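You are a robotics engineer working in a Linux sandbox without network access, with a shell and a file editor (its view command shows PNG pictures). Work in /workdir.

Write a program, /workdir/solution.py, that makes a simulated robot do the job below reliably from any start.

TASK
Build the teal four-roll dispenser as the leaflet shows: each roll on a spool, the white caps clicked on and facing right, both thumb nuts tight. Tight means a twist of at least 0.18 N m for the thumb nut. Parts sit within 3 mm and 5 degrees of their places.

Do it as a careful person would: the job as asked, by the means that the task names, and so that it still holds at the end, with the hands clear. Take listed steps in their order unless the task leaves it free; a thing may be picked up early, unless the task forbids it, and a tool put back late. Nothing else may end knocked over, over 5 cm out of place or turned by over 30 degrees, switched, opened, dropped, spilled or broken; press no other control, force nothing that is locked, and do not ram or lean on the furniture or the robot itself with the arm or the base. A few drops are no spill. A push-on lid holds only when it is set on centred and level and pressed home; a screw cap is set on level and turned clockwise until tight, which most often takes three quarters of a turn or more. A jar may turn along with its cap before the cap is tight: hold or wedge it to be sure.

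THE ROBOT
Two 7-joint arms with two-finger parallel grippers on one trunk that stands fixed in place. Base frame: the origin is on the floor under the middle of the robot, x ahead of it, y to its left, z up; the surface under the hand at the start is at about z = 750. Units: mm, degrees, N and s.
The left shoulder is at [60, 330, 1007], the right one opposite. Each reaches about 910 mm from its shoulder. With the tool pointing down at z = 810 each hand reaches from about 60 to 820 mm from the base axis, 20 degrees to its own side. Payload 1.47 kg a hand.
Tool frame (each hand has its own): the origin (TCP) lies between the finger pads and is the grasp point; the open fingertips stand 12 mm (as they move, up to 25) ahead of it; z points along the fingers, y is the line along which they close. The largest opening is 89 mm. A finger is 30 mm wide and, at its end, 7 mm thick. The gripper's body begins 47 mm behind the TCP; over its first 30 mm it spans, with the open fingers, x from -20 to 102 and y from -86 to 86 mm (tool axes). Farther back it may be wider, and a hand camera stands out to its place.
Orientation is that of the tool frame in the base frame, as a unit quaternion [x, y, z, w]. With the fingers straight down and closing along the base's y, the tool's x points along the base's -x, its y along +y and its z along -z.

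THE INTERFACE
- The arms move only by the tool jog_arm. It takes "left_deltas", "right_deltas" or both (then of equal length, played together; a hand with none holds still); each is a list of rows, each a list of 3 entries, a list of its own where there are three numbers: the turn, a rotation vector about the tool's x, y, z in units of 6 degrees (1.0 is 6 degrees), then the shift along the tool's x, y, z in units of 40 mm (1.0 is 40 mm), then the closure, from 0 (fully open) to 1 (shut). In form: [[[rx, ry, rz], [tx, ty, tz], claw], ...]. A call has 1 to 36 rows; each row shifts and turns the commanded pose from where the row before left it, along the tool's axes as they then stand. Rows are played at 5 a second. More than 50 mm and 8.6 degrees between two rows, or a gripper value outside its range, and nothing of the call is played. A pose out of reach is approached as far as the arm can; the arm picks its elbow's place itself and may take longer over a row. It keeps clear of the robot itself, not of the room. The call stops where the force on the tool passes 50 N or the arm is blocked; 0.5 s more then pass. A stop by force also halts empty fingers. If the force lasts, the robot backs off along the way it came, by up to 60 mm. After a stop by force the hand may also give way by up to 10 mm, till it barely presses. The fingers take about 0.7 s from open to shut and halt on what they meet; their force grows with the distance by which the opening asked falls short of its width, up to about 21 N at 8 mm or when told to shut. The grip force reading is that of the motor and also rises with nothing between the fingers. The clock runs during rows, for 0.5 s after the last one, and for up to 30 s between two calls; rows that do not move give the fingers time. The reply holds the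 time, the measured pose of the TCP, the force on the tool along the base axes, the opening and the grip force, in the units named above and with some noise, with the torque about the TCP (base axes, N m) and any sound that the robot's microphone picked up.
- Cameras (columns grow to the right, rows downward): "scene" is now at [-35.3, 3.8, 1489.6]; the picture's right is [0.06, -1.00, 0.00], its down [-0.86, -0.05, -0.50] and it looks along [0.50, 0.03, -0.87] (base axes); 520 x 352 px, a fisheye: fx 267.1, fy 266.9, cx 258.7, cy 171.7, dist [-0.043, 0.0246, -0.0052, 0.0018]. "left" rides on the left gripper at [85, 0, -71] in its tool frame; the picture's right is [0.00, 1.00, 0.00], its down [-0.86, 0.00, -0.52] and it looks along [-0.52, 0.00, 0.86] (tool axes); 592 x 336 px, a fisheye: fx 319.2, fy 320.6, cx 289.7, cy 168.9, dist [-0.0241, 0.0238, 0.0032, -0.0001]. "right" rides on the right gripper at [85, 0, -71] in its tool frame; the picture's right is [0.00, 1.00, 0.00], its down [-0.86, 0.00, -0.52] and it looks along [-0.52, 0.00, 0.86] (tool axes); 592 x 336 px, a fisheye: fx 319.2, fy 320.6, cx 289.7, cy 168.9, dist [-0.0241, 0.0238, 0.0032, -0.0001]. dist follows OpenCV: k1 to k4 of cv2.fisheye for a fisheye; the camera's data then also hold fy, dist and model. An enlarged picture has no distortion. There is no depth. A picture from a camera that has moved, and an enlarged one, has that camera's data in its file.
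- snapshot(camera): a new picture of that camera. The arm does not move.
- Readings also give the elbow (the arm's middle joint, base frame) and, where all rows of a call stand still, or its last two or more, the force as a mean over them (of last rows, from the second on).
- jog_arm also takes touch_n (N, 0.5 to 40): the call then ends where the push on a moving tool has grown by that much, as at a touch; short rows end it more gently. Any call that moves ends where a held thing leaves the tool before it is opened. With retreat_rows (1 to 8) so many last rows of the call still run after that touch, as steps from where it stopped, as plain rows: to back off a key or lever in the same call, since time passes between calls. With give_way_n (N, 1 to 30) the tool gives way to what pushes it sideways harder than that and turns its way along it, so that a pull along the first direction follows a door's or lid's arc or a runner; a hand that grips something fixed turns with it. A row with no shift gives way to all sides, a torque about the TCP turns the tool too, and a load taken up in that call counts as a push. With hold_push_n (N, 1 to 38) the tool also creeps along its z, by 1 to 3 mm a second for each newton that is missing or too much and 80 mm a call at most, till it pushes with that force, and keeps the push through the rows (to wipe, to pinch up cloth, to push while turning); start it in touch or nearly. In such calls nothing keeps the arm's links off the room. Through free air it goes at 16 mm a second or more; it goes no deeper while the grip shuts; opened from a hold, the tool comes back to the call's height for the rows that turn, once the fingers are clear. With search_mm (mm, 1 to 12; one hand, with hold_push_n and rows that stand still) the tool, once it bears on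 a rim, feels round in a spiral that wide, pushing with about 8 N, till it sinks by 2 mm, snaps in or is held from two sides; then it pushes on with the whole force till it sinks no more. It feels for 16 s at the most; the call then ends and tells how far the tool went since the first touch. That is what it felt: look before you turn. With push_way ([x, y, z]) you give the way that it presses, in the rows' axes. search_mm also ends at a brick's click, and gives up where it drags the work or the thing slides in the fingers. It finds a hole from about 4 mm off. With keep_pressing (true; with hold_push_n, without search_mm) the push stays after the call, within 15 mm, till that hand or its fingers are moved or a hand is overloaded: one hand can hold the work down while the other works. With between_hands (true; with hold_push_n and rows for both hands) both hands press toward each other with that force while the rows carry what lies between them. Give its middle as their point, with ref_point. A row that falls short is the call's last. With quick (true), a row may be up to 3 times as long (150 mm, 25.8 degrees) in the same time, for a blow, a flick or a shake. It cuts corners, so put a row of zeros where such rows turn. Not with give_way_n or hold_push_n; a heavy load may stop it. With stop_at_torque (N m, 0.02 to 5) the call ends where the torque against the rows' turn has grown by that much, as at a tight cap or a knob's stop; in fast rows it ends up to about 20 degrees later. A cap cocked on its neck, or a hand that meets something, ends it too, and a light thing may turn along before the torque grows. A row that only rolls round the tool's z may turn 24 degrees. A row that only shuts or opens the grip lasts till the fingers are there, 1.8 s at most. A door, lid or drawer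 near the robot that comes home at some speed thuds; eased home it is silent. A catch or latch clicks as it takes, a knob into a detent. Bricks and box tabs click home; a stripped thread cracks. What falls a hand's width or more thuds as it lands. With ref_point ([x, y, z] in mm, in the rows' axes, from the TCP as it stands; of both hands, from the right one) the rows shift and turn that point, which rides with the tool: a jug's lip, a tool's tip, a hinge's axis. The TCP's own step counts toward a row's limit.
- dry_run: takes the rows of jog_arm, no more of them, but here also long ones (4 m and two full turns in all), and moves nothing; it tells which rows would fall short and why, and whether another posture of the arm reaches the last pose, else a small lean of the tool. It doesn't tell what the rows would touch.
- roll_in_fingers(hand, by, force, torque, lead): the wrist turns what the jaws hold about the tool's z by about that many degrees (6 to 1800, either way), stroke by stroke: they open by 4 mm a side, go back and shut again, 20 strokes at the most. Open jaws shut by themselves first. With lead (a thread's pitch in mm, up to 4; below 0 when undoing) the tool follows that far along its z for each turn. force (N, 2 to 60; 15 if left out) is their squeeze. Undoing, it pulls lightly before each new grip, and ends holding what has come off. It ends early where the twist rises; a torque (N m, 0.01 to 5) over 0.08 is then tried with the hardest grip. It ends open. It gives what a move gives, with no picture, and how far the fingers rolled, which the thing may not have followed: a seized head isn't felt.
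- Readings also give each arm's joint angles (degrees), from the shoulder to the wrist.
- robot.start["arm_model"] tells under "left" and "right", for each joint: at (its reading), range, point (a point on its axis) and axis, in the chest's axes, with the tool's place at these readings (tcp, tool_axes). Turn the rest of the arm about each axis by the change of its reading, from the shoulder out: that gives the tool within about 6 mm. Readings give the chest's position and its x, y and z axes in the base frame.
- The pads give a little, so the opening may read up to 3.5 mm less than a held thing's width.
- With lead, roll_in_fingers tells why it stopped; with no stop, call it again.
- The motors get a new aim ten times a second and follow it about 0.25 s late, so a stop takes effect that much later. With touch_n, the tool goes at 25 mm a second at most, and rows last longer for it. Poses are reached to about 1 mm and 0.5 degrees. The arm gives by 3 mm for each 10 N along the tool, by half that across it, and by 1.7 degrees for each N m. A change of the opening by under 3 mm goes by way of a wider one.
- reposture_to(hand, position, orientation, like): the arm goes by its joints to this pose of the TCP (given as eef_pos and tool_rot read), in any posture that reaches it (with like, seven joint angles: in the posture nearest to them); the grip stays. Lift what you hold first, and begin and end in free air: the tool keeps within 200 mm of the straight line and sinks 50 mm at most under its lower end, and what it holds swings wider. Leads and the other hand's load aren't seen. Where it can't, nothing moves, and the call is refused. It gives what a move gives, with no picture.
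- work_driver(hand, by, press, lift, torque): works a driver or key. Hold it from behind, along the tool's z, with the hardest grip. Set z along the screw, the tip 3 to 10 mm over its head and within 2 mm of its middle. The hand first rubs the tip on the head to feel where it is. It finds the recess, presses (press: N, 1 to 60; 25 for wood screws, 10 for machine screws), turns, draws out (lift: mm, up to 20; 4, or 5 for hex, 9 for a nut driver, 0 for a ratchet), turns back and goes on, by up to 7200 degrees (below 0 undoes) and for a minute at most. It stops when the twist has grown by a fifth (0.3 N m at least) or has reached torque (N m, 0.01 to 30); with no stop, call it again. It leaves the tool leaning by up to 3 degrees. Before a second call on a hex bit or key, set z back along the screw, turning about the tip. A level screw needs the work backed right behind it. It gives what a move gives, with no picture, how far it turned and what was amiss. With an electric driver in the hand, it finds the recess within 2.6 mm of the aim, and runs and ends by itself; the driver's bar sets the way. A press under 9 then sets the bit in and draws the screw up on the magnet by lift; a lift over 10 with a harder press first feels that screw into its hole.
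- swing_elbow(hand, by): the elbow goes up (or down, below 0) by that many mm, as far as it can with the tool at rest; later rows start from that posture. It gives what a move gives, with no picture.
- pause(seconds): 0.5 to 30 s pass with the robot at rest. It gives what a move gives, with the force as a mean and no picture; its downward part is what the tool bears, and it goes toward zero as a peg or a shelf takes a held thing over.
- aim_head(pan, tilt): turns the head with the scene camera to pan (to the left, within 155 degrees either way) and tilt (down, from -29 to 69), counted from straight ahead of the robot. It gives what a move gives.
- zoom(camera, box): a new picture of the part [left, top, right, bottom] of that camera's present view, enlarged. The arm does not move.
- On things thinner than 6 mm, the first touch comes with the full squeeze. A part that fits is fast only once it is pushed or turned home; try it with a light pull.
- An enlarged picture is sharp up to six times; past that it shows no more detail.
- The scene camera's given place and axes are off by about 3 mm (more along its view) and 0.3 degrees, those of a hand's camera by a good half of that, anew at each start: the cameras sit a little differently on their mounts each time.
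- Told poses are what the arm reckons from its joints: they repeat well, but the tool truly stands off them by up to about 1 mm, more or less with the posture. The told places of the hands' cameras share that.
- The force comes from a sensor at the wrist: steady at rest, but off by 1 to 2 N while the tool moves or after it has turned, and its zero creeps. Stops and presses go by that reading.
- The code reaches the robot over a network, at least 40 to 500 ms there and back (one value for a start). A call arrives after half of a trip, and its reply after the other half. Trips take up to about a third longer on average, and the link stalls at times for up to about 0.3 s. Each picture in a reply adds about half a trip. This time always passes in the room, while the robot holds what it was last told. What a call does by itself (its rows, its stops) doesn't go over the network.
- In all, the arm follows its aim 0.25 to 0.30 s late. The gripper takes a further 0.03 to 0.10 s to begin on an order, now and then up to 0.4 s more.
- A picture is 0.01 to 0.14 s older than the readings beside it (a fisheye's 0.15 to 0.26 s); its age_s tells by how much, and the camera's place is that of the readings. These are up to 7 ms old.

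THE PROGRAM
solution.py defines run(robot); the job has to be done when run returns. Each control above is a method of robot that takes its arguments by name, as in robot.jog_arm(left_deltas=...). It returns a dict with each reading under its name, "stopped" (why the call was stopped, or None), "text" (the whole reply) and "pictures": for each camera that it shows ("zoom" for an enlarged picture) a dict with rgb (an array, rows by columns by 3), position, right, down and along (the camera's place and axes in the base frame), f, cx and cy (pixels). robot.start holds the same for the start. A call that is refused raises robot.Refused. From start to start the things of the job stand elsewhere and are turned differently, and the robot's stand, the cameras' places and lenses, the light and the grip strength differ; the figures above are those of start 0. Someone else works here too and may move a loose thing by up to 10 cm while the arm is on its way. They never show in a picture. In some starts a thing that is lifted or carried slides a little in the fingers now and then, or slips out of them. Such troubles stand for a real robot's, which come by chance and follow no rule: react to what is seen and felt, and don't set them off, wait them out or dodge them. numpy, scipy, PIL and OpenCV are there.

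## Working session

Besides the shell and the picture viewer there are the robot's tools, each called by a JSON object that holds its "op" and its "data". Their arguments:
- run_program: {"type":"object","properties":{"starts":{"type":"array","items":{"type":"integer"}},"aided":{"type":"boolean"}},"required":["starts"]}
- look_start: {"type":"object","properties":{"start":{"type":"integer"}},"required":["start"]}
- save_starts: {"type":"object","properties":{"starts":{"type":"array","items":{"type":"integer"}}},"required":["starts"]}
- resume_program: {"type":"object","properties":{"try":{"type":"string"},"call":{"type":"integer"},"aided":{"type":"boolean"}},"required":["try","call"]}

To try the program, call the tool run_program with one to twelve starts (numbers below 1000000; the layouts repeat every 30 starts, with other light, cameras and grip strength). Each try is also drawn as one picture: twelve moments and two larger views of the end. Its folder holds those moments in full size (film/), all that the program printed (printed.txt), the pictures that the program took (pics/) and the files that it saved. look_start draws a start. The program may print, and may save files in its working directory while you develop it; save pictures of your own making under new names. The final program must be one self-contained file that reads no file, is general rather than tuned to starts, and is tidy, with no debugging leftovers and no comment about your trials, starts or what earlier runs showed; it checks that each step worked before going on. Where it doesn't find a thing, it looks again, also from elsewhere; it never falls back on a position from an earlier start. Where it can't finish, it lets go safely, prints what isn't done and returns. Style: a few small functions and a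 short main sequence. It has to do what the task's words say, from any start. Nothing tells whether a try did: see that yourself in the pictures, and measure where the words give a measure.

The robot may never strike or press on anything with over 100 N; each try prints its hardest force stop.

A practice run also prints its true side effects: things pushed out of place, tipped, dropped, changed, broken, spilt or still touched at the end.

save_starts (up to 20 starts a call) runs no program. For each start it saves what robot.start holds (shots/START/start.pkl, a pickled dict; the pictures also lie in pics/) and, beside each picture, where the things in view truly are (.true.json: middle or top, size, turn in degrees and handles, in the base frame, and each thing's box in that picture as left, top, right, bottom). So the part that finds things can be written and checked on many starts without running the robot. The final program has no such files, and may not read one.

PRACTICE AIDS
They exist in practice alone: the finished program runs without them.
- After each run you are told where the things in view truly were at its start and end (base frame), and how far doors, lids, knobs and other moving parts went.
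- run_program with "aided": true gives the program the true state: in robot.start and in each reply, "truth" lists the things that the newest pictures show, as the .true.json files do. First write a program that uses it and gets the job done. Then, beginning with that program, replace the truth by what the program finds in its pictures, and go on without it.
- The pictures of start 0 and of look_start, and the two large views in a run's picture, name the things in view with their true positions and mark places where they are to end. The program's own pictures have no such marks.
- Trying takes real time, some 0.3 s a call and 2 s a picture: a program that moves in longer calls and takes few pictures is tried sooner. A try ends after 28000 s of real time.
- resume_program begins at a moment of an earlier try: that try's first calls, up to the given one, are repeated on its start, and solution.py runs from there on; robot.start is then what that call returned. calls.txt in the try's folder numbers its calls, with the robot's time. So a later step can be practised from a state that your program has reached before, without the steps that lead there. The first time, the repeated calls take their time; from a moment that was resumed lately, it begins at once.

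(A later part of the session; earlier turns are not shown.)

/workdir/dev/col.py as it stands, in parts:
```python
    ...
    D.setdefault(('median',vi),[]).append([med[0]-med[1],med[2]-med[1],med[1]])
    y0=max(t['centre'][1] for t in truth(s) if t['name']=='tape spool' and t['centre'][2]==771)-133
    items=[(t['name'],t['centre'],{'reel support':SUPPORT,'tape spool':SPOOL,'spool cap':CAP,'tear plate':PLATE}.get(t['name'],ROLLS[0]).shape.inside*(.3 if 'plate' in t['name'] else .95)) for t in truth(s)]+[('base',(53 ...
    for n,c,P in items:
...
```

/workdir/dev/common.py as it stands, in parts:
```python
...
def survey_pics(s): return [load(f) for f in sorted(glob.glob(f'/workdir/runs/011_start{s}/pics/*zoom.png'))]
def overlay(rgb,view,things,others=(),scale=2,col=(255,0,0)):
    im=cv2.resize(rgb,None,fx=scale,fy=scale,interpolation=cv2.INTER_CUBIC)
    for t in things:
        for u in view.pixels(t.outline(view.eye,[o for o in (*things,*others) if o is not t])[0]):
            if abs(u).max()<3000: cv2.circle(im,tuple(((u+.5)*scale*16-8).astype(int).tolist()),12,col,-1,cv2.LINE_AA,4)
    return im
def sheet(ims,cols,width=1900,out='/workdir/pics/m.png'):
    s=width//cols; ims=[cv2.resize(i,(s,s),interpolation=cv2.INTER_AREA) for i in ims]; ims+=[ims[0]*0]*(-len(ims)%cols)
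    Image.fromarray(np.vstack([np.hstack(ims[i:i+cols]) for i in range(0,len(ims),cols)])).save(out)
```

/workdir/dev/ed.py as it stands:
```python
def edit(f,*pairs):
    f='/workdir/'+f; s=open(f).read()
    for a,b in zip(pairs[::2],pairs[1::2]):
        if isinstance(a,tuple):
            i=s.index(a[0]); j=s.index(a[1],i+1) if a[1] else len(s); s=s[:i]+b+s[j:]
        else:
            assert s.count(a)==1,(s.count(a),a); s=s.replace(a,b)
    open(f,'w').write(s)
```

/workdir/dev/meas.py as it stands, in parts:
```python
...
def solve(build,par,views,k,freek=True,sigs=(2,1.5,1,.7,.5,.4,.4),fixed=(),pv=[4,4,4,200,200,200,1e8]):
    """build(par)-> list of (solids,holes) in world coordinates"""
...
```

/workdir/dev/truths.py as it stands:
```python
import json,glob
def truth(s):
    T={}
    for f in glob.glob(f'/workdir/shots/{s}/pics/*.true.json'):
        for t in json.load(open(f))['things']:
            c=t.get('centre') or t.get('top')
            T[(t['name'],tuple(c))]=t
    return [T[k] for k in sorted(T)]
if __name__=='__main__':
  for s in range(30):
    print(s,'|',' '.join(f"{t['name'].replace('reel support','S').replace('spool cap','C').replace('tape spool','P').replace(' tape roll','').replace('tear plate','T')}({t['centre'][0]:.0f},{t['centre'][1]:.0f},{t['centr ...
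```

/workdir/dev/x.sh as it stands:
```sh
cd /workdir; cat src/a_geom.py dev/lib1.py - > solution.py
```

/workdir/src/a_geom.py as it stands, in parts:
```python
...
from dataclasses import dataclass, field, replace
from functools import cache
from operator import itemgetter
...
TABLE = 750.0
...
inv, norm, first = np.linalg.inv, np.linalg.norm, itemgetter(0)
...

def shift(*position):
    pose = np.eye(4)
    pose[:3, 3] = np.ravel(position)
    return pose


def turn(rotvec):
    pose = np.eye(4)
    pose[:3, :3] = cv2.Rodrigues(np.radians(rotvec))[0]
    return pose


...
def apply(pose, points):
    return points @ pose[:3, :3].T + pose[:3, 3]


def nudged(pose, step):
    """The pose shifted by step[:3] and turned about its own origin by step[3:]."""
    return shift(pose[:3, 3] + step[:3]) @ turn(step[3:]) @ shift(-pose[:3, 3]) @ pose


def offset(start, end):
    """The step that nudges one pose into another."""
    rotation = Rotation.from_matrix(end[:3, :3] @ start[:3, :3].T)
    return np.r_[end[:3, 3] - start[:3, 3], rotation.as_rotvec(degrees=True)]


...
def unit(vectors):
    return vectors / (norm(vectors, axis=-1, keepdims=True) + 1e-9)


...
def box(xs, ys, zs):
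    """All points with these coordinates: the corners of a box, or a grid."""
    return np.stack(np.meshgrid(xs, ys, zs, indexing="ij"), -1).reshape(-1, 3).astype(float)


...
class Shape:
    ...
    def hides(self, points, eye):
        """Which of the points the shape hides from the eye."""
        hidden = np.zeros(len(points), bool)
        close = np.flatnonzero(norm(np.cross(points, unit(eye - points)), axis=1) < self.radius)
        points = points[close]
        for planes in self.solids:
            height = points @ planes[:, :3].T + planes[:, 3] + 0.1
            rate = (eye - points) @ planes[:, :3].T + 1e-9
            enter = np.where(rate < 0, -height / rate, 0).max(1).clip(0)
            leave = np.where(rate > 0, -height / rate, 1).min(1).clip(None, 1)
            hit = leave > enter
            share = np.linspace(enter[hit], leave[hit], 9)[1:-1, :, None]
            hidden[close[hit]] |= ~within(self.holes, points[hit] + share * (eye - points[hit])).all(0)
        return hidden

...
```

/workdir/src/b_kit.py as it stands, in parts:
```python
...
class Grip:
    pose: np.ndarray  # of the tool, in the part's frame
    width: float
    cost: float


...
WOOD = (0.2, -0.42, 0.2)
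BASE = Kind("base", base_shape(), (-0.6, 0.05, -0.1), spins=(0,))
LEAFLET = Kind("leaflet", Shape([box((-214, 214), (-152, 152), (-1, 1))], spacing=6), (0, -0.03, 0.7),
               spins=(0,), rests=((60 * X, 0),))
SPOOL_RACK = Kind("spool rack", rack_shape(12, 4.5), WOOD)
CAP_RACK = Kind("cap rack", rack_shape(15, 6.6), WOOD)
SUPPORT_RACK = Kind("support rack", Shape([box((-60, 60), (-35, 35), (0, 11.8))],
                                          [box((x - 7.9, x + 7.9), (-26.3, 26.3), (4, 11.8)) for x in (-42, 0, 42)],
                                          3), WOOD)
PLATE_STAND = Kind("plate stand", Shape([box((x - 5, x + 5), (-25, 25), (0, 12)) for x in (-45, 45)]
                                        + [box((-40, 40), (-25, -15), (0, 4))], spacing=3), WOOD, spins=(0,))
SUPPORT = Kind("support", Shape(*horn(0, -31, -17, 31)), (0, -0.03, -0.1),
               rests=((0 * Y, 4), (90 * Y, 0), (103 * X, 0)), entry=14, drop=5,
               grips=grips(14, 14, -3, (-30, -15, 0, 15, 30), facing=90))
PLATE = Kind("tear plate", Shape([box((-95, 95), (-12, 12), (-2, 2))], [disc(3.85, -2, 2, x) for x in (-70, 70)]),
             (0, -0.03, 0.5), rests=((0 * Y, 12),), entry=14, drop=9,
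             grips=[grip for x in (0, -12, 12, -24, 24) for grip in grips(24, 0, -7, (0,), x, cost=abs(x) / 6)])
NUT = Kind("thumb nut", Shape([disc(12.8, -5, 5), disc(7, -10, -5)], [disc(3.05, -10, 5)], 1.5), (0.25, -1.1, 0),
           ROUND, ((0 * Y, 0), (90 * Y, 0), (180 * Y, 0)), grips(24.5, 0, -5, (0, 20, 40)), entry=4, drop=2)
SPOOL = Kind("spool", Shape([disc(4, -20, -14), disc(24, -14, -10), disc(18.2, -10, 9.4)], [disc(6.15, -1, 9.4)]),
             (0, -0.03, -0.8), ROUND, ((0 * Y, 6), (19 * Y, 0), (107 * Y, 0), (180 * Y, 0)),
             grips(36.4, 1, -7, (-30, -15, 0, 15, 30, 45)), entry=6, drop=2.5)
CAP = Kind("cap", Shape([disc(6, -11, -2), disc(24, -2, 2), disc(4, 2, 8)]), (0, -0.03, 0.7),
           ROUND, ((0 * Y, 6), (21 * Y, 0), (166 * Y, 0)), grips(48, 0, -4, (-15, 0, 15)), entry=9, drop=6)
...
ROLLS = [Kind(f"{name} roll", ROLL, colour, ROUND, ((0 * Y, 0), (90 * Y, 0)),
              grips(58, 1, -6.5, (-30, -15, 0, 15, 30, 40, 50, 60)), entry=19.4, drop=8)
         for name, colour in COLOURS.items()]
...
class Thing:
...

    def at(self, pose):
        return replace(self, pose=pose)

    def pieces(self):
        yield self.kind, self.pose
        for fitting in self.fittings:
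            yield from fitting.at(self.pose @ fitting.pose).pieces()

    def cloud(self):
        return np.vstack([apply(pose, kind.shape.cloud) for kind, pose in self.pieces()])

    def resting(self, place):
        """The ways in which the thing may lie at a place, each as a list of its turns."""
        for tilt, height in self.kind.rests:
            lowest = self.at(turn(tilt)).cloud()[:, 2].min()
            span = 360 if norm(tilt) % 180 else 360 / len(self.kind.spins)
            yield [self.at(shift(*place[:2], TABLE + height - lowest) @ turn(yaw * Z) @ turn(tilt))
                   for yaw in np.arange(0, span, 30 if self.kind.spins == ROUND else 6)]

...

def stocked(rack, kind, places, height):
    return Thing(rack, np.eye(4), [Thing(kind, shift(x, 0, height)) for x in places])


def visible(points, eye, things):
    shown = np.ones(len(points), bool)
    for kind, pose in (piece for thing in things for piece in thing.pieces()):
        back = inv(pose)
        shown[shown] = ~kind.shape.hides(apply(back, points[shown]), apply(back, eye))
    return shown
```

View /workdir/pics/m.png

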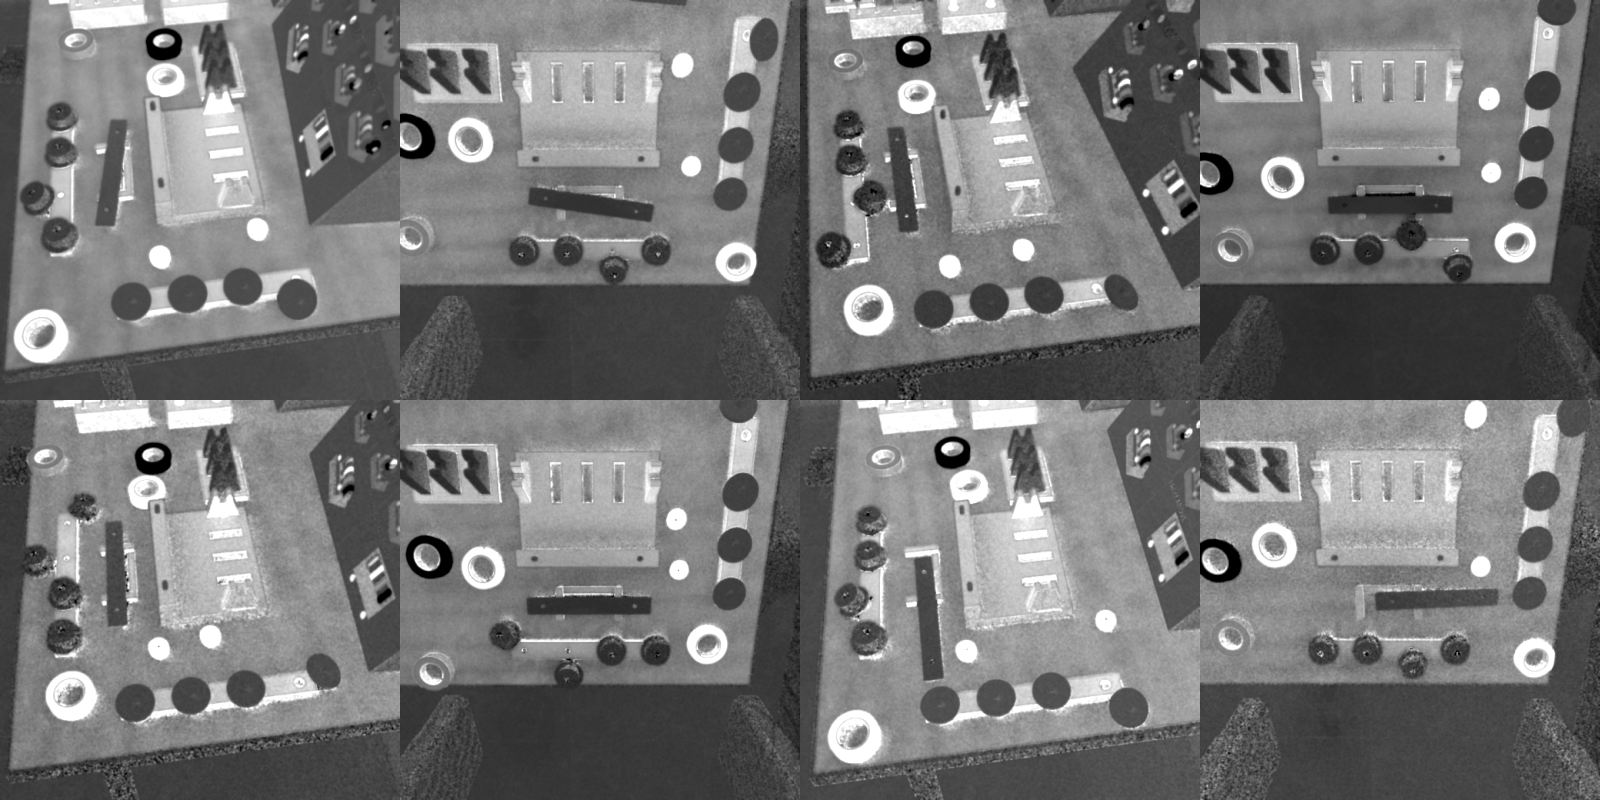

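```bash
cd /workdir && cat > src/c_vision.py <<'EOF'
# ---------------------------------------------------------------- seeing

LEVEL = (20, 20, 0.6, 0.1, 0.1, 20)  # how far a pose may be off: along x, y, z and about them
LOOSE = (20, 20, 3, 6, 6, 20)
HELD = (10, 1.5, 10, 3, 15, 3)  # in the tool's axes
SURE = 0.3  # the least score of a thing that is there


def camera_pose(picture):
    pose = shift(picture["position"])
    pose[:3, :3] = Rotation.from_matrix(np.array([picture[axis] for axis in ("right", "down", "along")]).T).as_matrix()
    return pose


def thinned(rows, count):
    return rows[np.random.default_rng(0).permutation(len(rows))[:count]]


def lattice(radius, spacing):
    span = spacing * np.arange(-(radius // spacing), radius // spacing + 1)
    points = box(span, span, 0)
    return points[norm(points, axis=1) <= radius]


class View:
    """An enlarged picture, and the means to match things to it."""

    def __init__(self, picture, correction):
        self.pose = camera_pose(picture) @ correction
        self.eye = self.pose[:3, 3]
        self.focal = f = picture["f"]
        self.projection = np.array([[f, 0, picture["cx"]], [0, f, picture["cy"]], Z]) @ inv(self.pose)[:3]
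        self.light = cv2.GaussianBlur(16 * np.sqrt(picture["rgb"].astype(np.float32) + 4), (0, 0), 0.8)
        red, green, blue = cv2.split(2 * np.log(self.light))
        self.colours = np.dstack([red - green, blue - green, green - np.median(green)])
        self.edge_field, self.tint = cache(self.edge_field), cache(self.tint)

    def pixels(self, points):
        scaled = apply(self.projection, points)
        return (scaled[..., :2] / scaled[..., 2:].clip(1)).astype(np.float32)

    def pixel_size(self, place):
        return norm(place - self.eye) / self.focal

    def shows(self, points):
        return (abs(self.pixels(points) - len(self.light) / 2) < len(self.light) / 2 - 5).all(-1)

    def sample(self, image, points, shifts):
        """The image's values at the points: a row for each shift."""
        u, v, w = (np.add.outer(np.float32(shifts @ row[:3]), np.float32(points @ row[:3] + row[3]))
                   for row in self.projection)
        return cv2.remap(image, u / w, v / w, cv2.INTER_LINEAR)

    def outline(self, thing, others):
        points, directions = thing.outline(self.eye, others)
        return points[self.shows(points)], directions[self.shows(points)]

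    def edge_field(self, blur):
        """For each pixel the doubled angle of its edge, as a vector that is up to 1 long."""
        light = cv2.GaussianBlur(self.light, (0, 0), blur)
        dx, dy = (cv2.Sobel(light, -1, *order) / 8 for order in ((1, 0), (0, 1)))
        strength = (dx * dx + dy * dy).sum(2, keepdims=True) + 5 / (1 + blur ** 2)
        return np.float32(np.dstack([(dy * dy - dx * dx).sum(2), (-2 * dx * dy).sum(2)]) / strength)

    def tint(self, colour):
        """For each pixel how like the colour it is, from 0 to 1."""
        red, blue, brightness = cv2.split(self.colours - np.float32(colour))
        hue = np.hypot(red, blue) / np.float32(0.12 + 0.2 * norm(colour[:2]))
        return np.exp(-hue ** 2 / 2 - (brightness ** 2) ** 2)

    def table(self):
        """A mask of the table top: the hull of the largest wooden patch."""
        _, labels, stats, _ = cv2.connectedComponentsWithStats(cv2.erode(np.uint8(self.tint(WOOD) > 0.35), None))
        patch = cv2.findNonZero(np.uint8(labels == 1 + stats[1:, cv2.CC_STAT_AREA].argmax()))
        return cv2.fillConvexPoly(np.zeros(labels.shape, np.float32), cv2.convexHull(patch), 1)

    def unexplained(self, colour, blur, known):
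        """Edges and tint on the table, less what belongs to known things."""
        edged, tinted = self.table(), self.table()
        for thing in known:
            columns, rows = self.pixels(self.outline(thing, ())[0]).round().astype(int).T
            edged[rows, columns] = 0
            for kind, pose in thing.pieces():
                if kind.colour[:2] == colour[:2] and self.shows(apply(pose, kind.shape.cloud)).any():
                    cv2.fillConvexPoly(tinted, np.int32(cv2.convexHull(self.pixels(apply(pose, kind.shape.cloud)))), 0)
        edged = cv2.erode(edged, None, iterations=round(1 + blur))
        return self.edge_field(blur) * edged[..., None], self.tint(colour) * tinted

    def scores(self, thing, others, edges, tint, shifts):
        """How well outline and colour agree with the picture, for each shift of the thing."""
        points, directions = (thinned(rows, 100 if len(shifts) > 1 else 600) for rows in self.outline(thing, others))
        inside = apply(thing.pose, thinned(thing.kind.shape.inside, 50))
        inside = inside[visible(inside, self.eye, others) & self.shows(inside)]
        if len(points) < 20:
            return np.zeros(len(shifts))
        u, v = unit(self.pixels(points + directions) - self.pixels(points)).T
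        along = self.sample(edges, points, shifts).reshape(len(shifts), -1) @ np.c_[u * u - v * v, 2 * u * v].ravel()
        alike = self.sample(tint, inside, shifts).mean(1) if len(inside) > 3 else 1
        return along / len(points) * np.sqrt(np.clip(1.5 * alike, 0, 1))

    def score(self, thing, others):
        return self.scores(thing, others, self.edge_field(0.5), self.tint(thing.kind.colour), np.zeros((1, 3)))[0]

    def nearest_edges(self, points, directions, reach):
        """For points of an outline: the way across it, how far that way the picture has an edge, and its weight."""
        across = unit(np.cross(points - self.eye, directions))
        size = apply(inv(self.pose), points)[:, 2, None] / self.focal
        steps = np.arange(-int(2.5 * reach) - 3, int(2.5 * reach) + 4)
        line = points[:, None] + (across * size)[:, None] * steps[:, None]
        profile = sum(cv2.remap(self.light, self.pixels(line + k * (directions * size)[:, None]), None, cv2.INTER_LINEAR)
                      for k in (-1, 1)) / 2
        slope = norm(profile[:, 2:] - profile[:, :-2], axis=2) * self.shows(line[:, 1:-1])
        before, peak, after = slope[:, :-2], slope[:, 1:-1], slope[:, 2:]
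        place = steps[2:-2] + (before - after) / 2 / np.minimum(before - 2 * peak + after, -1e-6)
        peak = np.where((peak >= before) & (peak > after) & (peak > 3), peak, 0)
        best = np.arange(len(points)), (peak.clip(0, 30) * np.exp(-(place / reach) ** 2 / 2)).argmax(1)
        weight = peak[best].clip(0, 20) / 20 / (1 + (place[best] / reach / 0.6) ** 2) / (3 * size[:, 0]) ** 2
        return across, place[best] * size[:, 0], weight

    def fit(self, thing, others, spread, axes=np.eye(3)):
        """The thing, moved so that its outline lies on the picture's edges. The spread is along the given axes."""
        prior = np.kron(np.eye(2), axes) / spread
        prior, start = prior @ prior.T, thing.pose
        for reach in np.geomspace(np.clip(2 / self.pixel_size(thing.place), 3, 8), 1.5, 3):
            edges = [thinned(rows, 500) for rows in self.outline(thing, others)]
            if len(edges[0]) < 20:
                break
            back = inv(thing.pose)
            for _ in range(4):
                moved = thing.pose @ back
                points = apply(moved, edges[0])
                across, distance, weight = self.nearest_edges(points, edges[1] @ moved[:3, :3].T, reach)
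                slopes = np.c_[across, np.radians(np.cross(points - thing.place, across))]
                step = np.linalg.solve(slopes.T * weight @ slopes + prior,
                                       slopes.T @ (weight * distance) - prior @ offset(start, thing.pose))
                thing = thing.at(nudged(thing.pose, step))
        return thing

    def search(self, guesses, shifts, fields, others, spread, axes=np.eye(3)):
        """The best score and match among guesses at a thing's pose, with all the shifts tried."""
        scores = np.array([self.scores(guess, (), *fields, shifts) for guess in guesses])
        matches = []
        for _ in range(3):
            guess, spot = np.unravel_index(scores.argmax(), scores.shape)
            match = self.fit(guesses[guess].at(shift(shifts[spot]) @ guesses[guess].pose), others, spread, axes)
            matches.append((self.score(match, others), match))
            scores[max(guess - 1, 0):guess + 2, norm(shifts - shifts[spot], axis=1) < match.kind.shape.radius / 6] = -1
        return max(matches, key=first)

    def find(self, thing, others, place, radius):
        """The best score and match for a thing that lies in any way within a radius of a place."""
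        kind, size, spacing = thing.kind, self.pixel_size(place), max(3, thing.kind.shape.radius / 25, radius / 100)
        edges, tint = self.unexplained(kind.colour, round(spacing / size / 2, 1), others)
        shifts = lattice(radius, spacing)
        if kind.grips:
            inner, outer = (cv2.blur(tint, (int(width / size),) * 2) for width in (45, 110))
            shifts = shifts[np.argsort(self.sample(0.8 * outer - inner, place[None], shifts)[:, 0])[:3000]]
        found = [self.search(guesses, shifts, (edges, tint), others, LOOSE if kind.grips else LEVEL)
                 for guesses in thing.resting(place)]
        return max(((score - 0.03 * rarity, match) for rarity, (score, match) in enumerate(found)), key=first)


EOF
python - <<'EOF'
import sys; sys.path.insert(0,'dev')
from ed import edit
edit('src/b_kit.py','    def at(self, pose):','''    @property
    def place(self):
        return self.pose[:3, 3]

    def at(self, pose):''',('def stocked','def visible'),'',
'    pose: np.ndarray\n    fittings','    pose: np.ndarray = field(default_factory=lambda: np.eye(4))\n    fittings',
'''        back = inv(pose)
        shown[shown] = ~kind.shape.hides(apply(back, points[shown]), apply(back, eye))''',
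'''        sight = pose[:3, 3] - eye
        behind = shown & (sight @ sight - (rays @ sight) ** 2 < kind.shape.radius ** 2)
        if behind.any():
            shown[behind] = ~kind.shape.hides(apply(inv(pose), points[behind]), apply(inv(pose), eye))''',
'    shown = np.ones(len(points), bool)\n','    shown, rays = np.ones(len(points), bool), unit(points - eye)\n')
edit('src/a_geom.py','''        close = np.flatnonzero(norm(np.cross(points, unit(eye - points)), axis=1) < self.radius)
        points = points[close]
''','','''            share = np.linspace(enter[hit], leave[hit], 9)[1:-1, :, None]
            hidden[close[hit]] |=''','''            share = (enter + (leave - enter) * np.arange(1, 8)[:, None] / 8)[:, hit, None]
            hidden[hit] |=''')
EOF
cat > dev/sv.py <<'EOF'
from common import *
N={'support':'reel support','spool':'tape spool','cap':'spool cap'}
ims=[]
def say(sc,t):
    kind=t.kind
    T=[x for x in truth(s) if x['name']==N.get(kind.name,kind.name.replace(' roll',' tape roll'))]
    c=apply(t.pose,(kind.shape.cloud.min(0)+kind.shape.cloud.max(0))/2)
    if T:
        x=min(T,key=lambda x:norm(c-x['centre'])); e='%.0f/%.0f'%(norm(c-x['centre']),np.degrees(np.arccos(t.pose[2,2]))-x['tilt'])
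    else: e='(%.0f,%.0f)'%tuple(t.pose[:2,3]-(things[0].pose[:2,3] if things else 0))
    out.append('%s %.2f %s'%(kind.name[:3],sc,e)); return t
for s in map(int,sys.argv[1:]):
    t0=time.time(); W,K,H=(View(p,np.eye(4)) for p in survey_pics(s)); things=[]; out=[]
    for kind in (BASE,LEAFLET): things.append(say(*W.find(Thing(kind),things,np.array([550,-50,TABLE]),400)))
    b=K.fit(things[0],(),LEVEL); things[0]=H.find(b,(),b.place,30)[1]; c=things[0].place+15*Z
    K=View(survey_pics(s)[1],inv(K.pose)@things[0].pose@inv(b.pose)@K.pose)
    g=Thing(SUPPORT_RACK,fittings=[Thing(SUPPORT,shift(x,0,35)) for x in (-42,0,42)])
    things+=[Thing(*p) for p in say(*K.find(g,things,c,400)).pieces()]
    for k in (*ROLLS,PLATE,NUT,NUT,*[CAP]*4,*[SPOOL]*4): things.append(say(*K.find(Thing(k),things,c,420)))
    for k,p in ((SPOOL_RACK,SPOOL),(CAP_RACK,CAP),(PLATE_STAND,PLATE)):
        m=np.mean([t.place for t in things if t.kind is p],0)
        say(*K.find(Thing(k),things,m,100)); things.append(say(*H.find(Thing(k),things,m,100)))
    print(s,'%.0fs'%(time.time()-t0),' | '.join(out)); ims+=[overlay(survey_pics(s)[2]['rgb'],H,things)]
sheet(ims,min(3,len(ims)) if len(ims)!=4 else 2)
EOF
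export OMP_NUM_THREADS=1 OPENBLAS_NUM_THREADS=1; python dev/sv.py 2 8 12 20 22 29 > /tmp/o1 & python dev/sv.py 0 28 9 25 14 17; wait; cat /tmp/o1
```

```text
0 20s bas 0.62 (546,-103) | lea 0.97 (82,-192) | sup 0.36 (14,-81) | ora 0.80 3/1 | gre 0.90 4/2 | cre 0.87 4/2 | blu 0.77 5/1 | tea 0.88 2/5 | thu 0.89 (-129,-23) | thu 0.85 (-153,112) | cap 0.91 8/-15 | cap 0.81 4/3 | cap 0.81 4/3 | cap 0.80 3/2 | spo 0.70 2/1 | spo 0.69 0/0 | spo 0.68 1/0 | spo 0.70 8/-3 | spo 0.25 (-97,235) | spo 0.20 (12,197) | cap 0.68 (-214,46) | cap 0.66 (-213,46) | pla 0.45 (-30,256) | pla 0.42 (-27,189)
28 23s bas 0.62 (538,-114) | lea 0.41 (-54,311) | sup 0.55 (186,-14) | ora 0.78 4/0 | gre 0.91 2/1 | cre 0.84 5/1 | blu 0.72 4/0 | tea 0.89 3/-1 | thu 0.87 (-116,-81) | thu 0.87 (-137,115) | cap 0.88 6/-7 | cap 0.83 2/2 | cap 0.81 2/1 | cap 0.80 2/1 | spo 0.70 3/0 | spo 0.69 3/1 | spo 0.67 3/0 | spo 0.60 4/-0 | spo 0.26 (-91,231) | spo 0.31 (-1,226) | cap 0.76 (-212,48) | cap 0.67 (-211,48) | pla 0.43 (-122,170) | pla 0.69 (1,167)
9 21s bas 0.71 (539,-214) | lea 0.97 (85,-191) | sup 0.24 (-71,198) | ora 0.78 3/1 | gre 0.82 4/1 | cre 0.86 4/1 | blu 0.74 4/0 | tea 0.29 233/6 | thu 0.89 (-142,21) | thu 0.85 (-127,166) | cap 0.90 8/-15 | cap 0.81 6/168 | cap 0.82 4/2 | cap 0.81 4/2 | spo 0.83 10/-4 | spo 0.73 4/1 | spo 0.73 4/0 | spo 0.58 10/2 | spo 0.32 (39,270) | spo 0.39 (2,197) | cap 0.31 (-221,26) | cap 0.59 (-210,47) | pla 0.24 (-117,72) | pla 0.18 (-123,86)
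25 19s bas 0.64 (538,-110) | lea 0.57 (145,-133) | sup 0.29 (165,-91) | ora 0.80 3/1 | gre 0.89 3/1 | cre 0.87 5/1 | blu 0.76 3/0 | tea 0.88 4/1 | thu 0.87 (-156,91) | thu 0.86 (-149,43) | cap 0.92 8/-17 | cap 0.82 9/1 | cap 0.81 3/1 | cap 0.80 3/2 | spo 0.66 3/0 | spo 0.66 3/1 | spo 0.66 3/0 | spo 0.59 3/1 | spo 0.26 (64,288) | spo 0.25 (24,285) | cap 0.70 (-212,47) | cap 0.76 (-210,48) | pla 0.63 (-1,167) | pla 0.70 (0,166)
14 21s bas 0.70 (525,-205) | lea 0.51 (4,-103) | sup 0.53 (184,-13) | ora 0.82 1/0 | gre 0.92 1/1 | cre 0.88 2/0 | blu 0.78 2/0 | tea 0.86 2/1 | thu 0.89 (-141,21) | thu 0.88 (-152,123) | cap 0.84 1/2 | cap 0.83 0/1 | cap 0.83 1/1 | cap 0.80 0/-4 | spo 0.75 1/0 | spo 0.75 1/0 | spo 0.66 1/-1 | spo 0.73 1/-0 | spo 0.32 (3,271) | spo 0.25 (69,199) | cap 0.76 (-212,47) | cap 0.75 (-211,47) | pla 0.76 (-1,168) | pla 0.64 (-0,167)
17 20s bas 0.64 (540,-108) | lea 0.40 (-75,310) | sup 0.54 (185,-14) | ora 0.78 4/1 | gre 0.86 2/1 | cre 0.84 4/1 | blu 0.74 3/0 | tea 0.87 3/1 | thu 0.89 (-126,47) | thu 0.85 (-134,118) | cap 0.82 2/2 | cap 0.81 2/1 | cap 0.80 2/1 | cap 0.79 2/-5 | spo 0.68 3/0 | spo 0.67 3/1 | spo 0.67 6/-6 | spo 0.55 8/1 | spo 0.47 (71,241) | spo 0.82 (1,243) | cap 0.72 (-211,48) | cap 0.72 (-212,47) | pla 0.64 (1,167) | pla 0.71 (0,168)
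2 18s bas 0.61 (531,-107) | lea 0.41 (-71,308) | sup 0.54 (185,-13) | ora 0.79 2/1 | gre 0.91 1/1 | cre 0.85 2/1 | blu 0.75 2/0 | tea 0.91 4/-1 | thu 0.86 (-152,-25) | thu 0.85 (-139,108) | cap 0.83 1/2 | cap 0.83 1/2 | cap 0.80 1/1 | cap 0.80 1/1 | spo 0.67 2/1 | spo 0.67 1/0 | spo 0.66 2/0 | spo 0.65 1/1 | spo 0.39 (-19,213) | spo 0.35 (-77,287) | cap 0.51 (-261,22) | cap 0.67 (-212,45) | pla 0.64 (-0,167) | pla 0.80 (-0,167)
8 23s bas 0.64 (538,-111) | lea 0.43 (3,-132) | sup 0.51 (186,-12) | ora 0.78 2/0 | gre 0.89 1/1 | cre 0.86 2/1 | blu 0.78 3/0 | tea 0.86 2/1 | thu 0.86 (-123,-83) | thu 0.86 (-155,105) | cap 0.83 2/2 | cap 0.82 1/2 | cap 0.81 1/2 | cap 0.80 1/2 | spo 0.72 6/0 | spo 0.68 2/0 | spo 0.68 2/0 | spo 0.59 3/-0 | spo 0.38 (35,128) | spo 0.35 (13,128) | cap 0.30 (-256,15) | cap 0.65 (-213,45) | pla 0.48 (-69,245) | pla 0.20 (-91,208)
12 22s bas 0.63 (533,-112) | lea 0.16 (16,-160) | sup 0.51 (184,-13) | ora 0.80 3/0 | gre 0.88 3/1 | cre 0.86 4/1 | blu 0.77 4/0 | tea 0.88 4/1 | thu 0.87 (-138,-38) | thu 0.85 (-133,115) | cap 0.82 3/1 | cap 0.81 2/1 | cap 0.81 2/1 | cap 0.80 3/-4 | spo 0.65 6/3 | spo 0.69 4/-0 | spo 0.64 3/0 | spo 0.45 5/-15 | spo 0.20 (-96,230) | spo 0.24 (1,222) | cap 0.61 (-211,42) | cap 0.75 (-212,47) | pla 0.59 (0,166) | pla 0.74 (0,167)
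20 20s bas 0.64 (538,-112) | lea 0.10 (-263,33) | sup 0.16 (-36,-141) | ora 0.81 1/0 | gre 0.90 1/3 | cre 0.89 2/1 | blu 0.77 2/0 | tea 0.88 2/2 | thu 0.85 (-129,198) | thu 0.84 (-51,-75) | cap 0.98 2/3 | cap 0.92 6/168 | cap 0.27 203/1 | cap 0.99 1/1 | spo 0.70 1/0 | spo 0.70 1/0 | spo 0.60 6/10 | spo 0.27 279/110 | spo 0.37 (62,127) | spo 0.28 (-2,217) | cap 0.36 (-256,42) | cap 0.15 (-78,137) | pla 0.49 (9,139) | pla 0.19 (88,162)
22 21s bas 0.64 (537,-108) | lea 0.37 (91,-123) | sup 0.53 (184,-13) | ora 0.77 1/0 | gre 0.91 3/1 | cre 0.42 477/10 | blu 0.76 1/0 | tea 0.86 1/1 | thu 0.87 (-130,77) | thu 0.84 (-140,126) | cap 0.82 2/1 | cap 0.79 2/0 | cap 0.81 2/1 | cap 0.33 373/5 | spo 0.70 5/0 | spo 0.70 2/0 | spo 0.68 1/0 | spo 0.68 2/-0 | spo 0.41 (8,237) | spo 0.32 (-96,286) | cap 0.24 (-78,152) | cap 0.22 (-192,44) | pla 0.67 (0,167) | pla 0.65 (1,167)
29 22s bas 0.64 (535,-110) | lea 0.30 (-10,-120) | sup 0.32 (-16,-84) | ora 0.82 2/0 | gre 0.80 1/1 | cre 0.57 277/91 | blu 0.79 2/0 | tea 0.89 2/2 | thu 0.88 (-112,-75) | thu 0.84 (-145,106) | cap 0.84 2/1 | cap 0.84 2/1 | cap 0.82 7/1 | cap 0.82 2/1 | spo 0.70 1/0 | spo 0.67 1/0 | spo 0.67 1/0 | spo 0.61 1/-0 | spo 0.27 (61,293) | spo 0.30 (2,155) | cap 0.78 (-211,47) | cap 0.72 (-210,47) | pla 0.41 (-89,245) | pla 0.42 (-83,247)
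```

```bash
cd /workdir && cat > /tmp/a.py <<'EOF'
import sys; sys.path.insert(0,'/workdir/dev')
from common import *
ims=[]
for s in (0,9,20,22,29):
    for p in survey_pics(s)[1:]:
        K=View(p,np.eye(4)); im=p['rgb'].copy(); im[K.table()==0,2]=255; im[K.tint(WOOD)>.35,0]=255; ims.append(im)
sheet(ims[::2]+ims[1::2],5,1500)
EOF
python /tmp/a.py
```

```text
(no output)
```

View /workdir/pics/m.png

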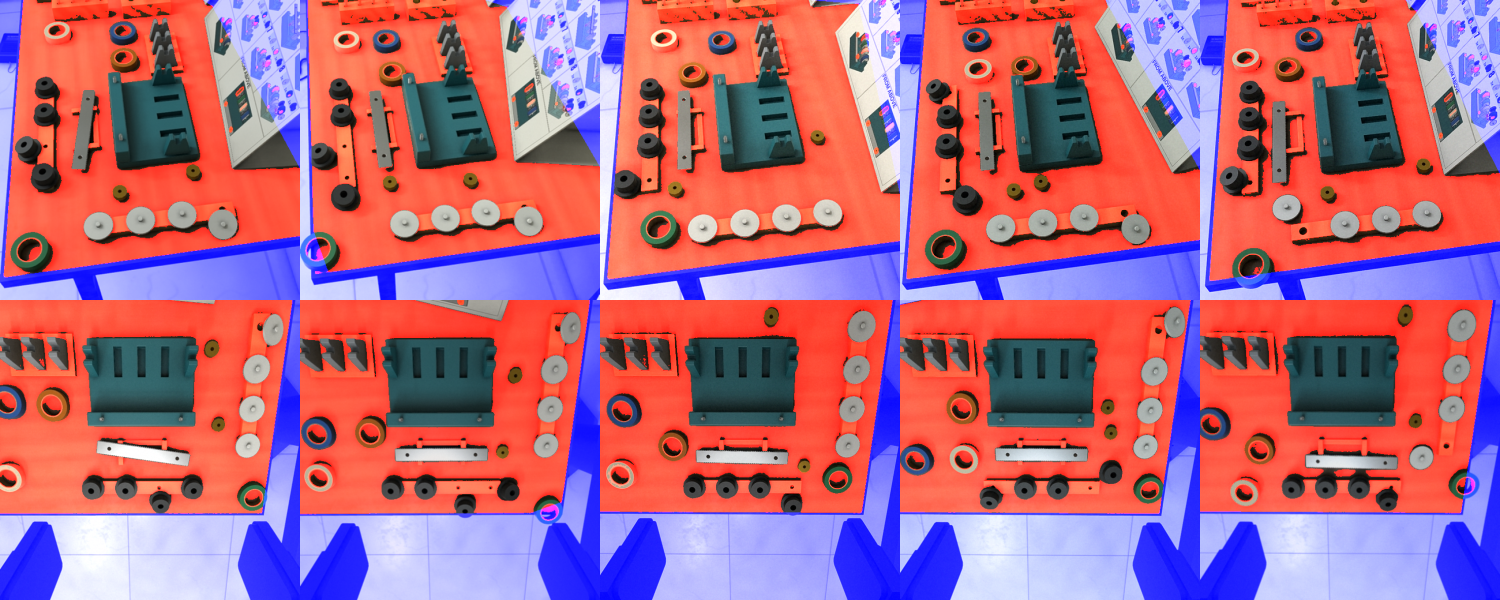

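```bash
cd /workdir && python - <<'EOF'
import sys; sys.path.insert(0,'dev')
from ed import edit
edit('src/c_vision.py',
('    def tint(self, colour):','        for thing in known:'),
'''    def likeness(self, colour):
        red, blue, brightness = cv2.split(self.colours - np.float32(colour))
        hue = np.hypot(red, blue) / np.float32(0.12 + 0.2 * norm(colour[:2]))
        return np.exp(-hue ** 2 / 2 - (brightness ** 2) ** 2)

    @cached_property
    def table(self):
        """A mask of the table top: the hull of the largest wooden patch."""
        _, labels, stats, _ = cv2.connectedComponentsWithStats(cv2.erode(np.uint8(self.likeness(WOOD) > 0.35), None))
        patch = cv2.findNonZero(np.uint8(labels == np.r_[0, stats[1:, cv2.CC_STAT_AREA]].argmax()))
        return cv2.fillConvexPoly(np.zeros(labels.shape, np.float32), cv2.convexHull(patch), 1)

    def unexplained(self, colour, blur, known):
        """The edges, and the likeness to a colour, of what is on the table besides the known things."""
        red, blue, brightness = cv2.split(self.colours - np.median(self.colours[self.table * self.likeness(WOOD) > 0.35], axis=0))
        bare = np.exp(-(red ** 2 + blue ** 2) / 0.12 ** 2 - (brightness.clip(0) / 0.35) ** 2)
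        edged, tinted = self.table.copy(), self.table * (1 - bare) ** 2
''',
'self.tint(colour) * tinted','self.likeness(colour) * tinted',
'self.tint(thing.kind.colour)','self.likeness(thing.kind.colour)',
'self.edge_field, self.tint = cache(self.edge_field), cache(self.tint)','self.edge_field, self.likeness = cache(self.edge_field), cache(self.likeness)',
"        shifts = lattice(radius, spacing)\n","        if kind is LEAFLET: edges, tint = self.edge_field(spacing / size / 2), self.likeness(kind.colour)\n        shifts = lattice(radius, spacing)\n")
edit('src/a_geom.py','import cache','import cache, cached_property')
edit('dev/sv.py',"g=Thing(SUPPORT_RACK,fittings=[Thing(SUPPORT,shift(x,0,35)) for x in (-42,0,42)])","g=Thing(replace(SUPPORT,rests=((0*Y,0),)),fittings=[Thing(SUPPORT,shift(x,0,0)) for x in (-42,42)]+[Thing(SUPPORT_RACK,shift(0,0,-35))])",
"out.append('%s %.2f %s'%(kind.name[:3],sc,e)); return t","""bad=not T and kind is not NUT or sc<.55 or T and (norm(c-x['centre'])>9 or t.pose[2,2]<.8)
    if bad: out.append('%s %.2f %s'%(kind.name[:3],sc,e))
    return t""")
EOF
export OMP_NUM_THREADS=1 OPENBLAS_NUM_THREADS=1; python dev/sv.py 2 8 12 20 22 29 > /tmp/o1 & python dev/sv.py 0 28 9 25 14 17; wait; cat /tmp/o1
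```

```text
0 16s bas 0.62 (546,-103) | lea 0.97 (82,-192) | spo 0.42 (-1,245) | spo 0.76 (-1,242) | cap 0.68 (-214,46) | cap 0.66 (-213,46) | pla 0.59 (-1,165) | pla 0.62 (-1,168)
28 19s bas 0.62 (538,-114) | lea 0.90 (74,-249) | spo 0.45 (-43,158) | spo 0.48 (-1,238) | cap 0.76 (-212,48) | cap 0.67 (-211,48) | pla 0.58 (0,167) | pla 0.60 (1,170)
9 18s bas 0.71 (539,-214) | lea 0.97 (85,-191) | spo 0.83 10/-4 | spo 0.58 10/2 | spo 0.70 (-2,239) | spo 0.82 (-0,241) | cap 0.66 (-213,43) | cap 0.63 (-210,47) | pla 0.68 (-1,167) | pla 0.58 (-0,167)
25 18s bas 0.64 (538,-110) | lea 0.89 (88,-198) | spo 0.27 (-19,156) | spo 0.57 (0,232) | cap 0.70 (-212,47) | cap 0.76 (-210,48) | pla 0.62 (-1,166) | pla 0.70 (0,166)
14 16s bas 0.70 (525,-205) | lea 0.53 (-361,154) | spo 0.47 (-1,239) | spo 0.72 (-0,241) | cap 0.76 (-212,47) | cap 0.75 (-211,47) | pla 0.71 (-0,168) | pla 0.63 (-0,167)
17 14s bas 0.64 (540,-108) | lea 0.95 (6,-241) | spo 0.64 (1,237) | spo 0.57 (1,234) | cap 0.72 (-211,48) | cap 0.72 (-212,47) | pla 0.64 (1,167) | pla 0.71 (0,168)
2 18s bas 0.61 (531,-107) | lea 0.96 (25,-215) | spo 0.32 (-2,294) | spo 0.34 (-44,287) | cap 0.74 (-211,43) | cap 0.67 (-212,45) | pla 0.72 (-0,167) | pla 0.80 (-0,167)
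8 18s bas 0.64 (538,-111) | lea 0.98 (100,-213) | spo 0.71 (-1,243) | spo 0.71 (-1,242) | cap 0.73 (-213,42) | cap 0.65 (-213,45) | pla 0.63 (-1,168) | pla 0.63 (-1,168)
12 18s bas 0.63 (533,-112) | lea 0.94 (72,-162) | spo 0.45 5/-15 | spo 0.70 (0,242) | spo 0.45 (-14,242) | cap 0.61 (-211,42) | cap 0.75 (-212,47) | pla 0.70 (-0,167) | pla 0.74 (0,167)
20 17s bas 0.64 (538,-112) | lea 0.97 (31,-250) | spo 0.32 (41,295) | spo 0.76 (1,240) | cap 0.71 (-213,43) | cap 0.64 (-210,47) | pla 0.67 (-1,168) | pla 0.67 (0,166)
22 17s bas 0.64 (537,-108) | lea 0.87 (84,-203) | spo 0.41 (8,237) | spo 0.77 (1,241) | cap 0.72 (-211,48) | cap 0.68 (-210,48) | pla 0.67 (0,167) | pla 0.66 (1,167)
29 17s bas 0.64 (535,-110) | lea 0.80 (79,-193) | sup 0.22 294/7 | tea 0.28 226/4 | spo 0.31 (14,294) | spo 0.54 (1,236) | cap 0.37 (-218,42) | cap 0.66 (-210,47) | pla 0.23 (-179,127) | pla 0.23 (-187,164)
```

```bash
cd /workdir && python - <<'EOF'
import sys; sys.path.insert(0,'dev')
from ed import edit
edit('src/c_vision.py',
"        if kind is LEAFLET: edges, tint = self.edge_field(spacing / size / 2), self.likeness(kind.colour)\n","",
"edged, tinted = self.table.copy(), self.table * (1 - bare) ** 2","edged, tinted = self.table.clip(0.7), self.table.clip(0.15) * (1 - bare) ** 2",
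"def search(self, guesses, shifts, fields, others, spread, axes=np.eye(3)):","def search(self, guesses, shifts, fields, others, count, spread, axes=np.eye(3)):",
"        for _ in range(3):\n            guess, spot","        for _ in range(count):\n            guess, spot",
"scores[max(guess - 1, 0):guess + 2, norm(shifts - shifts[spot], axis=1) < match.kind.shape.radius / 6] = -1","scores[max(guess - 2, 0):guess + 3, norm(shifts - shifts[spot], axis=1) < match.kind.shape.radius / 4] = -1",
"(edges, tint), others, LOOSE","(edges, tint), others, 8 // len(kind.rests), LOOSE")
edit('dev/sv.py',"say(*K.find(Thing(k),things,m,100)); things.append(say(*H.find(Thing(k),things,m,100)))",
"""G=[K.fit(Thing(k,shift(*a[:2],TABLE)@turn(np.degrees(np.arctan2(*(b-a)[1::-1]))*Z)@shift(-h*X)),things,LEVEL) for a,b in itertools.combinations([t.place for t in things if t.kind is p],2) for h in RACK_HOLES[:3]]
        things.append(say(*max([K.find(Thing(k),things,m,100)]+[(K.score(g,things),g) for g in G],key=first)))""")
EOF
export OMP_NUM_THREADS=1 OPENBLAS_NUM_THREADS=1; python dev/sv.py 2 8 12 20 22 29 > /tmp/o1 & python dev/sv.py 0 28 9 25 14 17; wait; cat /tmp/o1
```

```text
0 19s bas 0.62 (546,-103) | lea 0.97 (82,-192) | spo 0.74 (-2,244) | cap 0.68 (-214,46) | pla 0.59 (-1,165)
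28 18s bas 0.62 (538,-114) | lea 0.90 (74,-249) | spo 0.77 (1,243) | cap 0.76 (-212,48) | pla 0.58 (0,167)
9 19s bas 0.71 (539,-214) | lea 0.97 (85,-191) | spo 0.83 10/-4 | spo 0.58 10/2 | spo 0.81 (-2,242) | cap 0.72 (-213,47) | pla 0.68 (-1,167)
25 20s bas 0.64 (538,-110) | lea 0.89 (88,-198) | spo 0.69 (-0,242) | cap 0.70 (-212,47) | pla 0.61 (-1,166)
14 20s bas 0.70 (525,-205) | lea 0.96 (-3,-236) | spo 0.76 (-0,242) | cap 0.76 (-212,47) | pla 0.71 (-0,168)
17 19s bas 0.64 (540,-108) | lea 0.95 (6,-241) | spo 0.53 8/1 | spo 0.80 (1,242) | cap 0.73 (-211,48) | pla 0.64 (1,167)
2 19s bas 0.61 (531,-107) | lea 0.96 (25,-215) | spo 0.66 (0,242) | cap 0.75 (-211,47) | pla 0.72 (-0,167)
8 19s bas 0.64 (538,-111) | lea 0.98 (100,-213) | spo 0.71 (-1,243) | cap 0.74 (-213,47) | pla 0.63 (-1,168)
12 19s bas 0.63 (533,-112) | lea 0.94 (72,-162) | tea 0.62 24/2 | spo 0.39 12/-13 | spo 0.72 (-0,242) | cap 0.75 (-211,47) | pla 0.70 (-0,167)
20 20s bas 0.64 (538,-112) | lea 0.97 (31,-250) | spo 0.72 (-1,243) | cap 0.71 (-213,48) | pla 0.67 (-1,168)
22 19s bas 0.64 (537,-108) | lea 0.87 (84,-203) | spo 0.76 (1,241) | cap 0.72 (-211,48) | pla 0.67 (0,167)
29 20s bas 0.64 (535,-110) | lea 0.80 (79,-193) | sup 0.31 11/1 | spo 0.70 (1,241) | cap 0.78 (-211,47) | pla 0.72 (0,167)
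```

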